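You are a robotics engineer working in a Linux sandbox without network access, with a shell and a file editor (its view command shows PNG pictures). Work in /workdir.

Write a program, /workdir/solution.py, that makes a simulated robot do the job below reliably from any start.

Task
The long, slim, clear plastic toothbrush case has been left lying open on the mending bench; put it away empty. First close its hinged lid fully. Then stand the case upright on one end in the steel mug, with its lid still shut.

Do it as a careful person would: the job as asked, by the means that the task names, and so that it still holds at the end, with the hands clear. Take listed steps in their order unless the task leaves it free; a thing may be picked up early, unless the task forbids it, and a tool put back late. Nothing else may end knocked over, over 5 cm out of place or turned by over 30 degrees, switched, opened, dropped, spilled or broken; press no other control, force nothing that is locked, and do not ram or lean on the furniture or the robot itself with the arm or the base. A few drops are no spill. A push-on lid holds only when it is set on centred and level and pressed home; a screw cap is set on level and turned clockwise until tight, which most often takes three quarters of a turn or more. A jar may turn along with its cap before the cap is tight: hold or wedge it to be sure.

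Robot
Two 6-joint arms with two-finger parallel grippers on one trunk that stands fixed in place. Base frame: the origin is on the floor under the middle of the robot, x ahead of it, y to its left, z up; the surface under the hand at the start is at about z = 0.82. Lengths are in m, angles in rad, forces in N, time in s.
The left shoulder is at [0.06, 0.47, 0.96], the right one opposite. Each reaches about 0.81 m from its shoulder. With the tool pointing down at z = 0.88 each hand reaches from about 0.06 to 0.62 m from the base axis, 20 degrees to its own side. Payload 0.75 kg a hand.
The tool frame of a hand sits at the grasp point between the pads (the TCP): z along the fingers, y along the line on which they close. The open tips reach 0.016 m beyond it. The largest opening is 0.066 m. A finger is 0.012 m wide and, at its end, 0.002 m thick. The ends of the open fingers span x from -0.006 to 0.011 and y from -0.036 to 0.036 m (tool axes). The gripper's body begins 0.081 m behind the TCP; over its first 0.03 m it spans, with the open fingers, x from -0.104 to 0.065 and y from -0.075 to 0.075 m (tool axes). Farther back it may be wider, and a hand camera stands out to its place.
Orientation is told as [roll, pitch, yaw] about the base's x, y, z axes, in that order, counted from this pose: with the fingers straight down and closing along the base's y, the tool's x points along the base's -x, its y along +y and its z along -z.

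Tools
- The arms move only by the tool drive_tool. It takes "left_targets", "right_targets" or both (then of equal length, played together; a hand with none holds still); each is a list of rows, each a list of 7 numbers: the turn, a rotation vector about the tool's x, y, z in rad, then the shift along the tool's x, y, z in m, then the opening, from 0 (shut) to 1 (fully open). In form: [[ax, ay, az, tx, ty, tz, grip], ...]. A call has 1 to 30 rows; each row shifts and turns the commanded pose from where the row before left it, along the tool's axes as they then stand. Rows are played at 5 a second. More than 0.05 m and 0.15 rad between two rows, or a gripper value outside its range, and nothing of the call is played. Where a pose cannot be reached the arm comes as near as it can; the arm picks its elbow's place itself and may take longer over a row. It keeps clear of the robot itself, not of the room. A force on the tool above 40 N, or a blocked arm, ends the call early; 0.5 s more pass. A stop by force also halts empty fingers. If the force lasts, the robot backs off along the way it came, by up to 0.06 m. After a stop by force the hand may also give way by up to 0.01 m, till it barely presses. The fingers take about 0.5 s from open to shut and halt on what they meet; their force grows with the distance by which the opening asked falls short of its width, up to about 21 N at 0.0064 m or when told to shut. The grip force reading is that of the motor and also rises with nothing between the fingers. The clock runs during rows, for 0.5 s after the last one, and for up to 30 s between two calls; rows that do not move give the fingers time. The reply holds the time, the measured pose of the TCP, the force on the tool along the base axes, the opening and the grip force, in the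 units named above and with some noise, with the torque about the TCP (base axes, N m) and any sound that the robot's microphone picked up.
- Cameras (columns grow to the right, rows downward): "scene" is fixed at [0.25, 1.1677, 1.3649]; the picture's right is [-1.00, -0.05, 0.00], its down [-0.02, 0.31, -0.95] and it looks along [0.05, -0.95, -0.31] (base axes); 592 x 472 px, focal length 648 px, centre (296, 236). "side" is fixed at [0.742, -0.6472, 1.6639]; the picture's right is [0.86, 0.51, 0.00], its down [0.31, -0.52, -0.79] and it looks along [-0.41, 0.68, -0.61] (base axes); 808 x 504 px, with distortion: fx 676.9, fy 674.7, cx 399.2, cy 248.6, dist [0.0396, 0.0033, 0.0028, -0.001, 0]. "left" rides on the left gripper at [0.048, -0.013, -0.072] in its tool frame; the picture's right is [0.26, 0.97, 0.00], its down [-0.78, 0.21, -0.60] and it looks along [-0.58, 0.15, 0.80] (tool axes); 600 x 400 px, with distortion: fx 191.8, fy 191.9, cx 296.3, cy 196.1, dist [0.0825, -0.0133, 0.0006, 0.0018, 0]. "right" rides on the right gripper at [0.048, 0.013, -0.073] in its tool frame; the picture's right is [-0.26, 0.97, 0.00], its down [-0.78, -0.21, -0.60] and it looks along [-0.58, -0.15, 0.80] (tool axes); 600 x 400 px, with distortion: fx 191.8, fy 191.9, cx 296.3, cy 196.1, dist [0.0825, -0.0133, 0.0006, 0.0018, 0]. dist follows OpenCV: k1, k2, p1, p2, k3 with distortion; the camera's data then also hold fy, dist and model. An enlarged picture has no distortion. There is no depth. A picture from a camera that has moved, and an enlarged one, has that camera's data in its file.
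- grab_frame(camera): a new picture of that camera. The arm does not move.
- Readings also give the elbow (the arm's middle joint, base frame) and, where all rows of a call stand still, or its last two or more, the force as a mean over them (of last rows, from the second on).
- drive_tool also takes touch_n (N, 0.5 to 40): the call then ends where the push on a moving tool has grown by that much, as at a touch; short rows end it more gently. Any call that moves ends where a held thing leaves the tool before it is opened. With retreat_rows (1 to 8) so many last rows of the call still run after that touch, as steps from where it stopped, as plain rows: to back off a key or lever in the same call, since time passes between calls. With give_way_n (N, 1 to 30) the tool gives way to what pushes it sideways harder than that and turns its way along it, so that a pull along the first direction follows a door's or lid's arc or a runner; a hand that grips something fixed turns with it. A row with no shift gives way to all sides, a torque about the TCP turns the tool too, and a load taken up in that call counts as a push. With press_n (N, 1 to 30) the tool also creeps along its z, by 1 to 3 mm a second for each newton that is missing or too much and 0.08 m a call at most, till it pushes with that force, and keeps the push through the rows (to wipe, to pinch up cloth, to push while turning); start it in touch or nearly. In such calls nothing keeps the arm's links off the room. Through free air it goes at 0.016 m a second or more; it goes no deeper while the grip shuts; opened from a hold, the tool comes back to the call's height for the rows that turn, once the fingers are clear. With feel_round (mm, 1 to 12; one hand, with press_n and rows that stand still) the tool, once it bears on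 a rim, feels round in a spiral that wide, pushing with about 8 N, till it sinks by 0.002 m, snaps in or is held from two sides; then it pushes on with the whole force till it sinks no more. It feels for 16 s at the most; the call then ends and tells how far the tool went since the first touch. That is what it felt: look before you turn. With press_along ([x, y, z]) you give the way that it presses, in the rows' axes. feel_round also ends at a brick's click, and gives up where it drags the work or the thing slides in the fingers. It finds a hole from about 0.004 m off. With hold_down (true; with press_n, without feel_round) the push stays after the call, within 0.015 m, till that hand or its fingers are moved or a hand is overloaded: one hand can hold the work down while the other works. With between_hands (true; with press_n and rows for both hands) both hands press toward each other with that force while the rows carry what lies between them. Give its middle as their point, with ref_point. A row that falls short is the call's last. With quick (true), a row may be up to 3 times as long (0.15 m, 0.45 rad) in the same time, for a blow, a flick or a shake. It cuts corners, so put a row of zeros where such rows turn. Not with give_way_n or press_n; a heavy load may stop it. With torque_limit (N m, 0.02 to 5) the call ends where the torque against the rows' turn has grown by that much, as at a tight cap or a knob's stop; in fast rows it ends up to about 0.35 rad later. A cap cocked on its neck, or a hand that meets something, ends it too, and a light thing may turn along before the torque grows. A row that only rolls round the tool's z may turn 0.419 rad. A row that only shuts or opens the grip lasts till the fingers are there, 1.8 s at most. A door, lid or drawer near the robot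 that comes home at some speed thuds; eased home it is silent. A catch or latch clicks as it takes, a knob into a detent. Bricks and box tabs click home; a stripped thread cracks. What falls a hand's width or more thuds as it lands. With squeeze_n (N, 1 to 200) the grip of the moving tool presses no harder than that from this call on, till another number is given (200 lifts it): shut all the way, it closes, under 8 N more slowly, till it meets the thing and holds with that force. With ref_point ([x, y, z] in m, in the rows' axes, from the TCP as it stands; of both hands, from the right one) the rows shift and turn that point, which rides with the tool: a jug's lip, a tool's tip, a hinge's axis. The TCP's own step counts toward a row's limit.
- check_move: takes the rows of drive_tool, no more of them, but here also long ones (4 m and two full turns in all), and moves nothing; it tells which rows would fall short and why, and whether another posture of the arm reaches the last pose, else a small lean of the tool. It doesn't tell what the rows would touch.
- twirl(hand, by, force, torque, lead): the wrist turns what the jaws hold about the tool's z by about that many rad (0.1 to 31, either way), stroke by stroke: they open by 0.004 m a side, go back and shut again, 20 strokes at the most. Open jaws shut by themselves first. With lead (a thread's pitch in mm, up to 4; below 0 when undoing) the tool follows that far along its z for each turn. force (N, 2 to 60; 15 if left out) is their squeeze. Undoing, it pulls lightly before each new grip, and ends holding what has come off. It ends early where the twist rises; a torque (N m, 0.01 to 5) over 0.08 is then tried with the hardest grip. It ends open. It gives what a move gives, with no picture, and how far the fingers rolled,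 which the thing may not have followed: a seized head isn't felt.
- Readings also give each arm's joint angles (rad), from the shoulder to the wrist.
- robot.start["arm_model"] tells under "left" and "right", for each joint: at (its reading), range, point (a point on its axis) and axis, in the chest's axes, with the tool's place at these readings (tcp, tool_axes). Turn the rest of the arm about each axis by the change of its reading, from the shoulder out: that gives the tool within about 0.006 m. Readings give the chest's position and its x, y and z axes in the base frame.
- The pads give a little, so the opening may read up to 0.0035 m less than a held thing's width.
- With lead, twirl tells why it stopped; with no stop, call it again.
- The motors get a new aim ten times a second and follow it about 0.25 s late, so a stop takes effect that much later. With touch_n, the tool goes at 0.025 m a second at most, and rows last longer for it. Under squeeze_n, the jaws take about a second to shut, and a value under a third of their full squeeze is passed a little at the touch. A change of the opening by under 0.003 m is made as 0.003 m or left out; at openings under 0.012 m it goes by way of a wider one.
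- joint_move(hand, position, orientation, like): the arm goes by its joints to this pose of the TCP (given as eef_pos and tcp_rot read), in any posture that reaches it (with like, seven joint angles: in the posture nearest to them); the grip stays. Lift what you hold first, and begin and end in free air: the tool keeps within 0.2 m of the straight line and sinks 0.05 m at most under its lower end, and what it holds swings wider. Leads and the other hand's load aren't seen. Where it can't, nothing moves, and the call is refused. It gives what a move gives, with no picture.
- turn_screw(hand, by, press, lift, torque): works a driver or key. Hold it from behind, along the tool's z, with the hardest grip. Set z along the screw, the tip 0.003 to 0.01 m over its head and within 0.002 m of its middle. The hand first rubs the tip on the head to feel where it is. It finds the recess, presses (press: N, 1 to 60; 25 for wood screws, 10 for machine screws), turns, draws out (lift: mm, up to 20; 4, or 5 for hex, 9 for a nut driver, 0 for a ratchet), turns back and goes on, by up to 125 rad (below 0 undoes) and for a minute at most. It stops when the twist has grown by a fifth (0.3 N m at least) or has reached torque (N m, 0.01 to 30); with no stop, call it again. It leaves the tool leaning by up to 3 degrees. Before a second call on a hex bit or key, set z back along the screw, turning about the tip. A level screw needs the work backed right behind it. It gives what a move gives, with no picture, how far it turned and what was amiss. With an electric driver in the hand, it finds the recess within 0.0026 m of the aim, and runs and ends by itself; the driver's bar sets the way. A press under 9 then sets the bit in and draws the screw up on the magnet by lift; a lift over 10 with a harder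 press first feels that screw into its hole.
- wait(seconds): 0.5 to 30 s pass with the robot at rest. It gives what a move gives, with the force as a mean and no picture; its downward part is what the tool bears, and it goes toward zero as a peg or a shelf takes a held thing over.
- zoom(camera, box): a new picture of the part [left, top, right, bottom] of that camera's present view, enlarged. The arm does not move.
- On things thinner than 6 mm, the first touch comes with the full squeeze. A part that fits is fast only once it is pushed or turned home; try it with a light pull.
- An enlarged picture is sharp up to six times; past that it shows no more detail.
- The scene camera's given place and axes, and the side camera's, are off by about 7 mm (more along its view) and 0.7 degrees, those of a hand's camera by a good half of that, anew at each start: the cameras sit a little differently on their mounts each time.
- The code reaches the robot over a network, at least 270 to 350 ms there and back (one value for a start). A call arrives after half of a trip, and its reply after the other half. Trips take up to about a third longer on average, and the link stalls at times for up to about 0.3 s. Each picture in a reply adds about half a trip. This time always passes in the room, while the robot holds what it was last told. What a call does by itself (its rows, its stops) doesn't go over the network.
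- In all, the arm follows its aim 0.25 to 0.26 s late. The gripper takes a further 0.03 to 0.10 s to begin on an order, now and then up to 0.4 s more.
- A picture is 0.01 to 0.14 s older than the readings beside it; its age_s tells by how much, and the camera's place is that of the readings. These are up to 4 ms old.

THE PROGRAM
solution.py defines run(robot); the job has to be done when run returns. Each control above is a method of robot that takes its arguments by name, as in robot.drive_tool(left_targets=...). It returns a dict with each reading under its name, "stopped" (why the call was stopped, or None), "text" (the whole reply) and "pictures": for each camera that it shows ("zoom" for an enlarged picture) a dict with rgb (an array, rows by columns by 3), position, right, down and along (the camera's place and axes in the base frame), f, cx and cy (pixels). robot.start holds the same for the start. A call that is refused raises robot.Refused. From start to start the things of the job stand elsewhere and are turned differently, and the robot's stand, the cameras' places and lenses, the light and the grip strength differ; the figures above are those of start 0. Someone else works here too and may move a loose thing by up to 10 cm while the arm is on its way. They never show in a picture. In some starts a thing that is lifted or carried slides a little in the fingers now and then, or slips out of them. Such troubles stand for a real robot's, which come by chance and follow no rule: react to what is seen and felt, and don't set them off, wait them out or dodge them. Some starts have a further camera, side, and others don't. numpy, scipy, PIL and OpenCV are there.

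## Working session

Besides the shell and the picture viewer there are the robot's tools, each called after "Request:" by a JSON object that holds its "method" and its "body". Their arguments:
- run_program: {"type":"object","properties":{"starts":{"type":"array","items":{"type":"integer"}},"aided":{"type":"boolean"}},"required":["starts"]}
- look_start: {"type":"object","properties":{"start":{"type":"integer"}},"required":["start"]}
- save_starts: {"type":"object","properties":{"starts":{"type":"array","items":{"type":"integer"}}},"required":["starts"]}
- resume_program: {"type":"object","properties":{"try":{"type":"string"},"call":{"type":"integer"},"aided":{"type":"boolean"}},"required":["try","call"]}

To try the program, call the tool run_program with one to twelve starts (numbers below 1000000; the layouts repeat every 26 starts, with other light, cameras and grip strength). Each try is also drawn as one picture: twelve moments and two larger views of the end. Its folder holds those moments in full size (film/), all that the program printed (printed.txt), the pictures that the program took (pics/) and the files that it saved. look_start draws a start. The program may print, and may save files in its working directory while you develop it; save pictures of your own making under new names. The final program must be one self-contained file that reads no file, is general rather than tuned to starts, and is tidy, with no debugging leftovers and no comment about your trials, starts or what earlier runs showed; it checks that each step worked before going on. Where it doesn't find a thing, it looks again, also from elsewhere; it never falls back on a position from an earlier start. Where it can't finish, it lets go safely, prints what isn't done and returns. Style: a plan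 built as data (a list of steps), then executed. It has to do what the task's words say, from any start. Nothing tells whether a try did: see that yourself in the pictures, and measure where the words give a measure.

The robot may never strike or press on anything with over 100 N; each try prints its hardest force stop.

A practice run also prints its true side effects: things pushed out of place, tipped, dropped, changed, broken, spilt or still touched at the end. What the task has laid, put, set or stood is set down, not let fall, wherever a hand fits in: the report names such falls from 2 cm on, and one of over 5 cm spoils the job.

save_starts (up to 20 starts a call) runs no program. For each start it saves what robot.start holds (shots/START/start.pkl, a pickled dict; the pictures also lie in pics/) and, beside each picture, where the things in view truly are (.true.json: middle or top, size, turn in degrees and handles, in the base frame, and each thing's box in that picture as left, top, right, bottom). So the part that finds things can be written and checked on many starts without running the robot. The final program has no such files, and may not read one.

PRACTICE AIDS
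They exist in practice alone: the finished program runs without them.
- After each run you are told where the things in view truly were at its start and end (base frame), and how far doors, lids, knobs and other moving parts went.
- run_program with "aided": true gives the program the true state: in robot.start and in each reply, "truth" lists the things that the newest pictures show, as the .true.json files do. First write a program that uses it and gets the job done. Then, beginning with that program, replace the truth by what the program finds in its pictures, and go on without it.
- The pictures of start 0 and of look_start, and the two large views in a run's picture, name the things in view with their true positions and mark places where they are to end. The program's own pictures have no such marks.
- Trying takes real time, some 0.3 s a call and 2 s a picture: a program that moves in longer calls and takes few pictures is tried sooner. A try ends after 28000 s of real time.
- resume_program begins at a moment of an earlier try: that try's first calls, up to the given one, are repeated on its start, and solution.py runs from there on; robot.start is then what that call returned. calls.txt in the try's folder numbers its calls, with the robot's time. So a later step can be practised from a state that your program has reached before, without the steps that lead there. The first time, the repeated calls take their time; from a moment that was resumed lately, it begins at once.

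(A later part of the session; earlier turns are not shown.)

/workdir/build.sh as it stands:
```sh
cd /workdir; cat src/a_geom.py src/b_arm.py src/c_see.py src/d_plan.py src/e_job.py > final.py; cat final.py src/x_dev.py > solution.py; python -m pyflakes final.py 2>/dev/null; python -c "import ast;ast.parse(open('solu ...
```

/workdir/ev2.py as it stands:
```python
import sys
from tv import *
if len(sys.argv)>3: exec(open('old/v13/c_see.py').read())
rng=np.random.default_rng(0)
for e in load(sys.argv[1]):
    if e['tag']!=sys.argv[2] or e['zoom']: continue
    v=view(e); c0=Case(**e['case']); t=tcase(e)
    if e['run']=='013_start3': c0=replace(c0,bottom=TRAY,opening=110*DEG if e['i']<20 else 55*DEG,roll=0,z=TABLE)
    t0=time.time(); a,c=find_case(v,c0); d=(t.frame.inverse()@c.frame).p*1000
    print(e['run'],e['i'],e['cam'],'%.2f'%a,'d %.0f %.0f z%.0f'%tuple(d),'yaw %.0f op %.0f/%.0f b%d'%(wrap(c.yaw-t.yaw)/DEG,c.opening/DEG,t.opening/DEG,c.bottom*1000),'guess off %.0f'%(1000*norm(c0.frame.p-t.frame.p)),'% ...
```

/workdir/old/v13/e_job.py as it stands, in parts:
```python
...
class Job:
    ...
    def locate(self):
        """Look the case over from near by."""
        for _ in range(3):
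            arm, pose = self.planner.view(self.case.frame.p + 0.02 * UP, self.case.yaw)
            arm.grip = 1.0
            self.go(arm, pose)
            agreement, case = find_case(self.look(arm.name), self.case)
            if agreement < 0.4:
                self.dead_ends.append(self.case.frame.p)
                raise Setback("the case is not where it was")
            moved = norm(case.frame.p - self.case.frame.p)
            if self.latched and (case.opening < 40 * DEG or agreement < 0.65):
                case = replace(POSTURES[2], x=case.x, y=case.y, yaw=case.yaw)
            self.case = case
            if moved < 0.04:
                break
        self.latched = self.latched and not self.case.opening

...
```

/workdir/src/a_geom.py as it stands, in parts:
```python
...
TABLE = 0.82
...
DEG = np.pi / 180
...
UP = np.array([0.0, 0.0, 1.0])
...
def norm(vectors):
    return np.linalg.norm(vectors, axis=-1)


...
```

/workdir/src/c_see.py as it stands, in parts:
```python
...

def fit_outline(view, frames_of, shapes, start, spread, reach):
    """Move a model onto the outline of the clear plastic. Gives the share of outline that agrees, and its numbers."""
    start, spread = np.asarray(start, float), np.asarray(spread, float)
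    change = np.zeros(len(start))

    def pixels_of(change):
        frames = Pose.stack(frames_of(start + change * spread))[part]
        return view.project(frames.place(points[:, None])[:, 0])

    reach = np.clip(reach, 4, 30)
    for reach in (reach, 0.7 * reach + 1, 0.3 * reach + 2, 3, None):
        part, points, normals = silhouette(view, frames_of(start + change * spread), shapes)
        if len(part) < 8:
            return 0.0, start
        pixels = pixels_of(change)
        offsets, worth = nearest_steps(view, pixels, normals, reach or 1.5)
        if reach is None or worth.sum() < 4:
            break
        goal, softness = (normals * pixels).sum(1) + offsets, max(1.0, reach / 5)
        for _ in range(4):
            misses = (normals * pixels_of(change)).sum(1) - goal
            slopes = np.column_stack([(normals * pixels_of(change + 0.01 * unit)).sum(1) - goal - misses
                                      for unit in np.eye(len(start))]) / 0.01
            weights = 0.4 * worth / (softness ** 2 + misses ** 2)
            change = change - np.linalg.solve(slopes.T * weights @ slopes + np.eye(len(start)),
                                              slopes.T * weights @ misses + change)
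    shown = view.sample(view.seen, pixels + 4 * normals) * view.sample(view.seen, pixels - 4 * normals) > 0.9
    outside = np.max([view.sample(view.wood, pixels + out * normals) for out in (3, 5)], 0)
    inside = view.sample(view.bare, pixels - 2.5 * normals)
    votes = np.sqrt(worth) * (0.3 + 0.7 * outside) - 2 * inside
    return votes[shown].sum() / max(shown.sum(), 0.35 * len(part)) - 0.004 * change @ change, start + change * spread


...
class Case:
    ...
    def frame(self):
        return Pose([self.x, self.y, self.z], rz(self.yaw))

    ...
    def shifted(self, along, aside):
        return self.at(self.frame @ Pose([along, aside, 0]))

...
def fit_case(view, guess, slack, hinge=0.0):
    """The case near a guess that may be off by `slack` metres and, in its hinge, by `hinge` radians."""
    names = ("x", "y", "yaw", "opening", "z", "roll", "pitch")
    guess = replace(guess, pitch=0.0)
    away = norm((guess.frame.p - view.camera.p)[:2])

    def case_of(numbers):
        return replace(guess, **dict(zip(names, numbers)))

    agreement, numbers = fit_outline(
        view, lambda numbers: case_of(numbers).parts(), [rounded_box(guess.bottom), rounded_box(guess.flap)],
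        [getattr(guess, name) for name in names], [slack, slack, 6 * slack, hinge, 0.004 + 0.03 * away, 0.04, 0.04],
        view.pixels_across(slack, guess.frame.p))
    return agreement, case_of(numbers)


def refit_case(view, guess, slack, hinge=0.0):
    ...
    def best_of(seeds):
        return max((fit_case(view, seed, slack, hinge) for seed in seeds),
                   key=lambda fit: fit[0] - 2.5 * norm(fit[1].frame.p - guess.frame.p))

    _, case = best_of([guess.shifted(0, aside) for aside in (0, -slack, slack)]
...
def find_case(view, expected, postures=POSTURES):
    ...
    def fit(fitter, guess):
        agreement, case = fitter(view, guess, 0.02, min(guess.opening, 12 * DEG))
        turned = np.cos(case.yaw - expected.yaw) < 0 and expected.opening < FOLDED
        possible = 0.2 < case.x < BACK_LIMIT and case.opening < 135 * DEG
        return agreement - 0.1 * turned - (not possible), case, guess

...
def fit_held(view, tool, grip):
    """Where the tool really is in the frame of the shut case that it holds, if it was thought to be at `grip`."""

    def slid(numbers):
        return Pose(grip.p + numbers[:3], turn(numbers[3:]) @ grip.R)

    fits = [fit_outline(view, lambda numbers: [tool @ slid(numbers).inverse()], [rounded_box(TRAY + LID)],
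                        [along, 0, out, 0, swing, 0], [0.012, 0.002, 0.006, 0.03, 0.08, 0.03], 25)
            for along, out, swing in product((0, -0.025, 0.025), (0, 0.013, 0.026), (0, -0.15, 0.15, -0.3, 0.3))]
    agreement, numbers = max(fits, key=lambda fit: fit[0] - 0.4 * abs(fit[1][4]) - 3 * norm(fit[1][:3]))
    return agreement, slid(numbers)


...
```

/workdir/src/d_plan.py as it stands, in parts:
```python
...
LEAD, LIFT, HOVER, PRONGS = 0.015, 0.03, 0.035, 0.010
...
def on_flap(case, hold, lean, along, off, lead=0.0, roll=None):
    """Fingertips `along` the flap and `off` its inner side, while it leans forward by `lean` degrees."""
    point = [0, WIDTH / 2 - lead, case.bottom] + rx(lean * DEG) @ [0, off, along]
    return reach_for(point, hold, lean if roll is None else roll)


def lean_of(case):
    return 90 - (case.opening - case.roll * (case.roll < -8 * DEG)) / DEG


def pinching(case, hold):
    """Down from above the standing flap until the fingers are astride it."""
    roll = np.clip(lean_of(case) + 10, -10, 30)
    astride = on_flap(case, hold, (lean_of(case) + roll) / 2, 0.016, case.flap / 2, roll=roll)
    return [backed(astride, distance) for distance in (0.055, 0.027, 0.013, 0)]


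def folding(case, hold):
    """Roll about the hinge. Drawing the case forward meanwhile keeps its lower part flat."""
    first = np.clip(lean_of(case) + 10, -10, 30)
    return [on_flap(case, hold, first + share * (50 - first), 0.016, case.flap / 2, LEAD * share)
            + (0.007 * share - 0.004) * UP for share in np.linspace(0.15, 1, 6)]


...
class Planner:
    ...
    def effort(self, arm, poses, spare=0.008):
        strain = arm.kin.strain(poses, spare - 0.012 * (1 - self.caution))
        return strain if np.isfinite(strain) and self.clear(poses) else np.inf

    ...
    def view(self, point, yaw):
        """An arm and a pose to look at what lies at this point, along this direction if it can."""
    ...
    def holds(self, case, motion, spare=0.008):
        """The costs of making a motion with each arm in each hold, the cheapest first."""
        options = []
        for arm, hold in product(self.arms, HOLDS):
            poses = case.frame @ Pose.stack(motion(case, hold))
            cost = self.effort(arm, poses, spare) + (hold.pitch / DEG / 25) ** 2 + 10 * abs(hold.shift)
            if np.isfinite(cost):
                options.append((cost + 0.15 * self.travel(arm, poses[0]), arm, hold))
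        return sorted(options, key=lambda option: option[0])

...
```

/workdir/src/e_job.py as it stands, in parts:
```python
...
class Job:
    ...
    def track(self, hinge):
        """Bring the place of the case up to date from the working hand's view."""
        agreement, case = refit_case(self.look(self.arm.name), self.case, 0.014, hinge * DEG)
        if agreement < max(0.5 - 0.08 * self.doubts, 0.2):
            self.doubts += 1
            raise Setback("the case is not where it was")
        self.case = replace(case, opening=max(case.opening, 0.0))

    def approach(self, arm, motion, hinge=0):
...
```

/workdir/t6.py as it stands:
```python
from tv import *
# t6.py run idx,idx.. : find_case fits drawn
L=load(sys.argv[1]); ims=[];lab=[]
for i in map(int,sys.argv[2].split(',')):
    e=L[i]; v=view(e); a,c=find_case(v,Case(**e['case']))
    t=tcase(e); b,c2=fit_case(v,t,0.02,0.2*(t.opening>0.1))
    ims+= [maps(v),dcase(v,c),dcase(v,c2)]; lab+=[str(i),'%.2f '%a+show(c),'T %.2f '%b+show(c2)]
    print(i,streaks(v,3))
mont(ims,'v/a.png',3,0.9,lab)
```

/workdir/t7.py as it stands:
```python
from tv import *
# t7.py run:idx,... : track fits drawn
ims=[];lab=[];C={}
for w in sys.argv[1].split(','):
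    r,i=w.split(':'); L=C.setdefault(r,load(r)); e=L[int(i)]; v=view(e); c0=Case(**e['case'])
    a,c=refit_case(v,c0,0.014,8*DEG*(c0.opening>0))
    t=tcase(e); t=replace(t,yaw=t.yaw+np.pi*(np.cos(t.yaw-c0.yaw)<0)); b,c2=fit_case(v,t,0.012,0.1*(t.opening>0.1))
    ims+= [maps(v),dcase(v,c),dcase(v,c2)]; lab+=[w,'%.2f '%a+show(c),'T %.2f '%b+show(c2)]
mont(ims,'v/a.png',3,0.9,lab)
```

```bash
cd /workdir; python - <<'E'
import re
p='src/c_see.py'; s=open(p).read()
s=s.replace('''def fit_outline(view, frames_of, shapes, start, spread, reach):
    """Move a model onto the outline of the clear plastic. Gives the share of outline that agrees, and its numbers."""''','''def fit_outline(view, frames_of, shapes, start, spread, reach):
    """Move a model onto the outline of the clear plastic.

    Gives the share of the outline in view that agrees, the model's numbers,
    and the share of the whole outline that agrees.
    """''')
s=s.replace("            return 0.0, start\n","            return 0.0, start, 0.0\n")
s=s.replace('''    votes = np.sqrt(worth) * (0.3 + 0.7 * outside) - 2 * inside
    return votes[shown].sum() / max(shown.sum(), 0.35 * len(part)) - 0.004 * change @ change, start + change * spread
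''','''    votes, strain = (np.sqrt(worth) * (0.3 + 0.7 * outside) - 2 * inside)[shown].sum(), 0.004 * change @ change
    return votes / max(shown.sum(), 0.35 * len(part)) - strain, start + change * spread, votes / len(part) - strain
''')
s=s.replace('''        return replace(guess, **dict(zip(names, numbers)))

    agreement, numbers = fit_outline(''','''        case = replace(guess, **dict(zip(names, numbers)))
        return replace(case, opening=max(case.opening, 0.0))

    agreement, numbers, evidence = fit_outline(''')
s=s.replace("    return agreement, case_of(numbers)\n","    return agreement, case_of(numbers), evidence\n")
s=s.replace('''                   key=lambda fit: fit[0] - 2.5 * norm(fit[1].frame.p - guess.frame.p))
''','''                   key=lambda fit: fit[2] - 1.5 * norm(fit[1].frame.p - guess.frame.p))[:2]
''')
s=s.replace("agreement, case = fitter(view, guess, 0.02, min(guess.opening, 12 * DEG))","agreement, case = fitter(view, guess, 0.02, min(guess.opening, 12 * DEG))[:2]")
s=s.replace("agreement, numbers = max(fits, key=lambda fit: fit[0] - 0.4","agreement, numbers, _ = max(fits, key=lambda fit: fit[0] - 0.4")
open(p,'w').write(s)
E
sed -i 's/b,c2=fit_case(\(.*\))$/b,c2=fit_case(\1)[:2]/' t6.py t7.py; export OMP_NUM_THREADS=1 OPENBLAS_NUM_THREADS=1; time python ev5.py '01[234]*'
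```

```text
287
agree [0.449 0.546 0.58  0.638 0.755 0.896]
along [ 4.767  7.557 11.645 17.949 32.881]
aside [ 2.62   4.649  7.291  9.915 14.649]
z [ 4.457  7.192  9.997 14.117 16.526]
open [ 0.952  3.222  6.17  11.734 19.977]
along shifted [ 5.385  9.75  17.912 32.022 64.394]
along>25: [('012_start2', 14, np.float64(0.73), -33), ('013_start6', 12, np.float64(0.68), -32), ('014_start16', 41, np.float64(0.84), 25)]
shifted>25: 17 low [('014_start15', 14, np.float64(0.5)), ('014_start15', 21, np.float64(0.45))]
real	2m34.572s
user	4m12.057s
sys	0m1.430s
```

```bash
cd /workdir; python t7.py 012_start2:14,013_start6:12,014_start16:41,014_start15:14,014_start15:21
```

```text
(no output)
```

View /workdir/v/a.png

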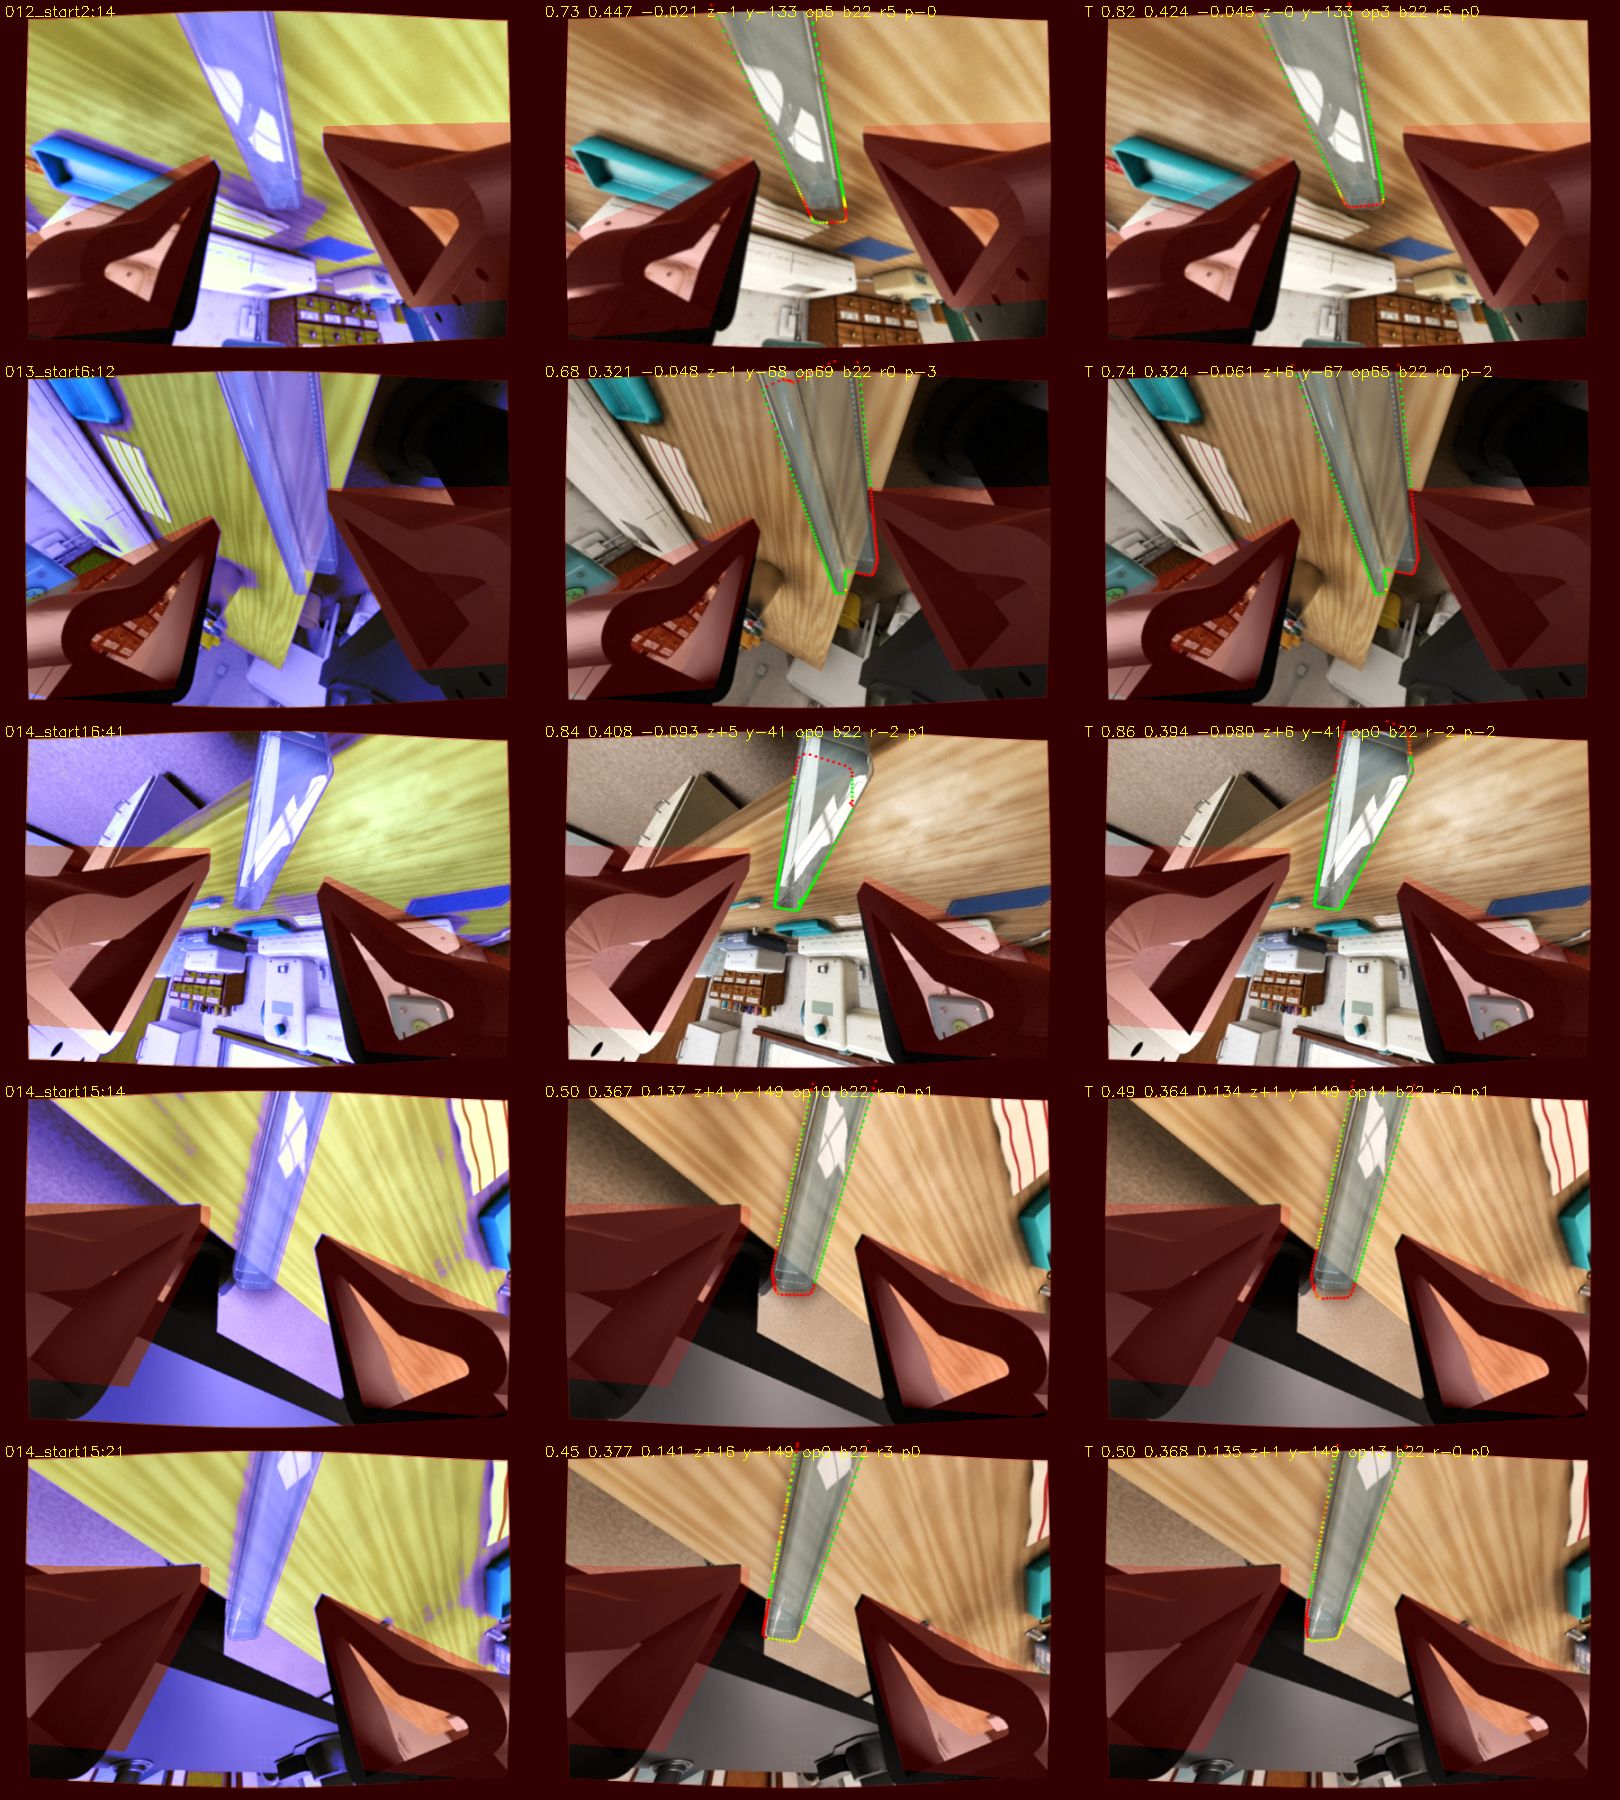

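```bash
cd /workdir; export OMP_NUM_THREADS=1 OPENBLAS_NUM_THREADS=1; sed 's/key=lambda fit: fit\[2\] - 1.5 \*/key=lambda fit: 0.4*fit[0]+0.6*fit[2] - 2.2 */' src/c_see.py > v/alt1.py; python ev5.py '01[234]*' v/alt1.py;  sed 's/key=lambda fit: fit\[2\] - 1.5 \*/key=lambda fit: 0.25*fit[0]+0.75*fit[2] - 1.2 */' src/c_see.py > v/alt2.py; python ev5.py '01[234]*' v/alt2.py
```

```text
287
agree [0.449 0.547 0.593 0.644 0.76  0.903]
along [ 4.514  7.044 10.965 17.824 37.291]
aside [ 2.62   4.695  7.222 10.133 14.649]
z [ 4.467  7.206  9.997 14.334 16.526]
open [ 1.     3.256  6.033 11.949 19.977]
along shifted [ 5.385  9.62  19.798 35.774 64.394]
along>25: [('012_start2', 14, np.float64(0.76), -27), ('014_start15', 15, np.float64(0.54), -27), ('014_start15', 16, np.float64(0.71), -36), ('014_start16', 30, np.float64(0.64), 37), ('014_start16', 39, np.float64(0.63), 35), ('014_start16', 41, np.float64(0.84), 25)]
shifted>25: 25 low [('014_start15', 21, np.float64(0.45))]
287
agree [0.449 0.546 0.58  0.644 0.758 0.903]
along [ 4.514  7.128 10.965 17.754 29.253]
aside [ 2.62   4.62   7.291  9.946 14.649]
z [ 4.457  7.192  9.997 14.117 16.526]
open [ 0.929  3.222  6.033 11.734 19.977]
along shifted [ 5.143  8.492 14.162 29.722 64.394]
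along>25: [('012_start2', 14, np.float64(0.76), -27), ('014_start15', 16, np.float64(0.7), -29), ('014_start16', 41, np.float64(0.84), 25)]
shifted>25: 14 low [('014_start15', 14, np.float64(0.5)), ('014_start15', 21, np.float64(0.45))]
```

```bash
cd /workdir; python - <<'E'
p='src/c_see.py'; s=open(p).read()
s=s.replace("key=lambda fit: fit[2] - 1.5 *","key=lambda fit: 0.25 * fit[0] + 0.75 * fit[2] - 1.2 *")
open(p,'w').write(s)
p='src/d_plan.py'; s=open(p).read()
s=s.replace('''def pinching(case, hold):''','''def in_pinch(case, hold, lean, lead=0.0, roll=None):
    """Fingertips on both sides of the flap, with their lower corners well short of the hinge."""
    return on_flap(case, hold, lean, 0.015 + 0.007 * abs(np.sin(hold.pitch)), case.flap / 2, lead, roll)


def pinching(case, hold):''')
s=s.replace("astride = on_flap(case, hold, (lean_of(case) + roll) / 2, 0.016, case.flap / 2, roll=roll)","astride = in_pinch(case, hold, (lean_of(case) + roll) / 2, roll=roll)")
s=s.replace('''    return [on_flap(case, hold, first + share * (50 - first), 0.016, case.flap / 2, LEAD * share)
            + (0.007 * share - 0.004) * UP for share in np.linspace(0.15, 1, 6)]''','''    return [in_pinch(case, hold, first + share * (50 - first), LEAD * share) + (0.007 * share - 0.004) * UP
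            for share in np.linspace(0.15, 1, 6)]''')
s=s.replace('''            cost = self.effort(arm, poses, spare) + (hold.pitch / DEG / 25) ** 2 + 10 * abs(hold.shift)
''','''            overhang = max(0.0, self.edge + 0.045 - case.shifted(hold.shift, 0).x)
            cost = self.effort(arm, poses, spare) + (hold.pitch / DEG / 25) ** 2 + 10 * abs(hold.shift) + 80 * overhang
''')
open(p,'w').write(s)
p='src/e_job.py'; s=open(p).read()
s=s.replace("        self.case = replace(case, opening=max(case.opening, 0.0))\n","        self.case = case\n")
open(p,'w').write(s)
E
sh build.sh; grep -h front_edge runs/014*/trace.txt; export OMP_NUM_THREADS=1 OPENBLAS_NUM_THREADS=1; (time python ev2.py '01[34]*' locate) 2>&1 | awk '{print}' | cut -c1-110
```

```text
 #3 front_edge 0.31500000000000017 0.0s
 #3 front_edge 0.29700000000000015 0.0s
 #3 front_edge 0.31200000000000017 0.0s
 #3 front_edge 0.35 0.0s
 #3 front_edge 0.31500000000000017 0.0s
 #3 front_edge 0.30000000000000016 0.0s
013_start1 4 right 0.99 d -7 -3 z-8 yaw -1 op 111/110 b22 guess off 16 2.9s
013_start1 18 right 0.97 d -7 -2 z-6 yaw 179 op 0/-0 b22 guess off 10 2.9s
013_start1 61 right 0.94 d -7 -6 z-6 yaw 178 op 0/-0 b22 guess off 15 2.8s
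013_start1 101 right 0.96 d -5 -7 z-7 yaw 178 op 0/-0 b22 guess off 36 3.1s
013_start1 139 right 0.96 d -4 -7 z-7 yaw 179 op 0/0 b22 guess off 36 2.9s
013_start10 4 right 0.99 d 5 -3 z0 yaw -0 op 112/110 b22 guess off 10 2.8s
013_start10 7 right 0.91 d 2 -4 z1 yaw 1 op 113/110 b22 guess off 58 2.7s
013_start10 8 right 0.84 d 7 -3 z2 yaw 1 op 110/110 b22 guess off 5 2.8s
013_start3 4 right 0.84 d 7 -2 z-7 yaw 2 op 111/110 b22 guess off 19 3.0s
013_start3 5 right 0.84 d 9 -1 z-6 yaw 2 op 111/110 b22 guess off 38 3.1s
013_start3 10 right 0.99 d -2 -1 z-4 yaw 1 op 102/110 b22 guess off 65 2.9s
013_start3 15 right 0.88 d 4 -2 z-7 yaw 2 op 111/110 b22 guess off 9 2.9s
013_start3 21 right 0.43 d 10 -26 z-2 yaw 17 op 63/71 b22 guess off 60 4.6s
013_start3 26 right 0.79 d -2 -4 z-5 yaw 2 op 71/71 b22 guess off 54 2.7s
013_start3 34 right 0.94 d -6 -5 z-0 yaw 2 op 56/71 b22 guess off 79 2.7s
013_start3 47 right 0.70 d -2 -2 z-2 yaw 2 op 71/71 b22 guess off 11 4.8s
013_start3 48 right 0.82 d -0 -2 z-3 yaw 2 op 70/71 b22 guess off 42 2.9s
013_start3 49 right 0.83 d -3 -3 z-2 yaw 2 op 69/71 b22 guess off 43 3.0s
013_start3 50 right 0.83 d -2 -3 z-2 yaw 2 op 70/71 b22 guess off 42 2.9s
013_start3 51 right 0.83 d -2 -3 z-2 yaw 2 op 69/71 b22 guess off 44 3.0s
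013_start3 52 right 0.82 d -2 -3 z-3 yaw 2 op 70/71 b22 guess off 42 2.9s
013_start3 53 right 0.84 d -2 -3 z-3 yaw 2 op 70/71 b22 guess off 43 3.0s
013_start3 54 right 0.84 d -1 -3 z-3 yaw 2 op 69/71 b22 guess off 44 2.9s
013_start3 55 right 0.84 d -2 -3 z-2 yaw 2 op 69/71 b22 guess off 43 3.1s
013_start4 4 right 0.91 d 4 -7 z-5 yaw 4 op 113/110 b22 guess off 14 2.8s
013_start4 53 right 0.77 d -6 -5 z6 yaw -177 op 0/-0 b22 guess off 25 3.1s
013_start5 4 left 0.96 d -8 10 z-5 yaw 2 op 109/110 b22 guess off 37 2.9s
013_start5 5 left 0.98 d -0 8 z-7 yaw 2 op 109/110 b22 guess off 13 3.2s
013_start6 4 right 0.85 d 9 15 z6 yaw 2 op 111/110 b22 guess off 7 3.0s
013_start6 11 right 0.65 d -1 8 z-0 yaw 1 op 36/68 b22 guess off 22 5.0s
013_start7 4 right 0.92 d 6 1 z0 yaw 3 op 111/110 b22 guess off 9 3.1s
013_start7 11 right 0.90 d 3 2 z-2 yaw 2 op 56/53 b22 guess off 6 3.2s
013_start7 19 left 0.94 d -2 -7 z-7 yaw -1 op 0/-0 b22 guess off 9 3.3s
013_start8 4 right 0.89 d -5 3 z-3 yaw 3 op 104/110 b22 guess off 22 3.0s
013_start8 11 right 0.99 d -7 4 z-7 yaw 4 op 52/53 b22 guess off 69 3.0s
013_start8 12 right 0.99 d -6 1 z-5 yaw 4 op 54/53 b22 guess off 13 3.1s
014_start1 4 right 0.99 d -7 -2 z-8 yaw -1 op 111/110 b22 guess off 17 3.0s
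014_start14 4 right 0.99 d -5 -2 z-1 yaw 2 op 110/110 b22 guess off 20 3.1s
014_start14 7 right 0.98 d -1 1 z-7 yaw 1 op 112/110 b22 guess off 84 3.1s
014_start14 8 right 0.98 d -4 -1 z-2 yaw 1 op 111/110 b22 guess off 84 3.0s
014_start15 4 left 0.89 d 1 -1 z0 yaw 2 op 111/110 b22 guess off 13 2.9s
014_start15 18 left 0.72 d 26 11 z-50 yaw 2 op 0/13 b22 guess off 61 4.9s
014_start15 19 left 0.60 d -3 -7 z9 yaw 1 op 4/13 b22 guess off 61 5.6s
014_start15 20 left 0.81 d -0 0 z-5 yaw 2 op 3/13 b22 guess off 61 3.4s
014_start15 23 left 0.81 d -1 -6 z6 yaw 1 op 0/6 b22 guess off 25 3.7s
014_start16 4 left 0.74 d 10 -4 z7 yaw 4 op 118/110 b22 guess off 2 5.9s
014_start16 10 left 0.79 d 7 -6 z8 yaw 4 op 71/65 b22 guess off 14 3.5s
014_start16 23 right 0.65 d -7 16 z19 yaw -7 op 0/18 b22 guess off 64 5.4s
014_start16 24 right 0.65 d -11 8 z15 yaw -6 op 8/18 b22 guess off 64 5.6s
014_start16 25 right 0.69 d -15 4 z0 yaw -6 op 10/18 b22 guess off 64 5.7s
014_start16 26 right 0.79 d -9 10 z6 yaw -8 op 1/18 b22 guess off 64 3.6s
014_start16 32 right 0.65 d -8 15 z19 yaw -7 op 0/18 b22 guess off 51 5.4s
014_start16 33 right 0.65 d -11 8 z15 yaw -5 op 8/18 b22 guess off 51 5.7s
014_start16 34 right 0.69 d -14 4 z2 yaw -6 op 8/18 b22 guess off 51 5.5s
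014_start16 35 right 0.81 d -8 10 z4 yaw -8 op 6/18 b22 guess off 51 3.5s
014_start3 4 right 0.83 d 7 -2 z-7 yaw 2 op 111/110 b22 guess off 17 3.4s
014_start3 11 right 0.70 d -6 -3 z-3 yaw 2 op 63/42 b22 guess off 60 5.9s
014_start3 12 right 0.86 d 4 -2 z-9 yaw 2 op 44/42 b22 guess off 60 3.6s
014_start4 4 right 0.72 d 3 -8 z-4 yaw 3 op 112/110 b22 guess off 5 5.0s

real	3m34.696s
user	3m32.965s
sys	0m0.874s
```

```bash
cd /workdir; python - <<'E'
p='src/c_see.py'; s=open(p).read()
s=s.replace('''    away = norm((guess.frame.p - view.camera.p)[:2])
''','''    heave = 0.004 + 0.03 * norm((guess.frame.p - view.camera.p)[:2])
''')
s=s.replace("        return replace(case, opening=max(case.opening, 0.0))\n","        return replace(case, opening=max(case.opening, 0.0), z=TABLE + np.clip(case.z - TABLE, -2.2 * heave, 2.2 * heave))\n")
s=s.replace("hinge, 0.004 + 0.03 * away, 0.04, 0.04]","hinge, heave, 0.04, 0.04]")
open(p,'w').write(s)
E
sh build.sh; export OMP_NUM_THREADS=1 OPENBLAS_NUM_THREADS=1; python ev2.py '014_start1[56]' locate | cut -c1-110;  python ev5.py '01[234]*'
```

```text
014_start15 4 left 0.89 d 1 -1 z0 yaw 2 op 111/110 b22 guess off 13 3.3s
014_start15 18 left 0.61 d -1 -4 z9 yaw 2 op 0/13 b22 guess off 61 5.1s
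014_start15 19 left 0.60 d -3 -7 z9 yaw 1 op 4/13 b22 guess off 61 5.6s
014_start15 20 left 0.81 d -0 0 z-5 yaw 2 op 3/13 b22 guess off 61 3.3s
014_start15 23 left 0.81 d -1 -6 z6 yaw 1 op 0/6 b22 guess off 25 3.5s
014_start16 4 left 0.74 d 10 -4 z7 yaw 4 op 118/110 b22 guess off 2 5.5s
014_start16 10 left 0.79 d 7 -6 z8 yaw 4 op 71/65 b22 guess off 14 3.3s
014_start16 23 right 0.65 d -7 16 z19 yaw -7 op 0/18 b22 guess off 64 5.2s
014_start16 24 right 0.65 d -11 8 z15 yaw -6 op 8/18 b22 guess off 64 5.6s
014_start16 25 right 0.69 d -15 4 z0 yaw -6 op 10/18 b22 guess off 64 5.3s
014_start16 26 right 0.79 d -9 10 z6 yaw -8 op 1/18 b22 guess off 64 3.2s
014_start16 32 right 0.65 d -8 15 z19 yaw -7 op 0/18 b22 guess off 51 5.0s
014_start16 33 right 0.65 d -11 8 z15 yaw -5 op 8/18 b22 guess off 51 5.7s
014_start16 34 right 0.69 d -14 4 z2 yaw -6 op 8/18 b22 guess off 51 5.7s
014_start16 35 right 0.81 d -8 10 z4 yaw -8 op 6/18 b22 guess off 51 3.4s
287
agree [0.423 0.547 0.576 0.641 0.758 0.903]
along [ 4.376  7.032 10.904 16.887 29.253]
aside [ 2.62   4.695  7.291  9.946 14.649]
z [ 4.457  7.206  9.997 12.548 14.773]
open [ 0.957  3.255  6.033 10.569 23.902]
along shifted [ 5.024  8.379 15.053 31.886 44.929]
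along>25: [('012_start2', 14, np.float64(0.76), -27), ('014_start15', 16, np.float64(0.7), -29), ('014_start16', 41, np.float64(0.84), 25)]
shifted>25: 15 low [('014_start15', 14, np.float64(0.5)), ('014_start15', 21, np.float64(0.42))]
```

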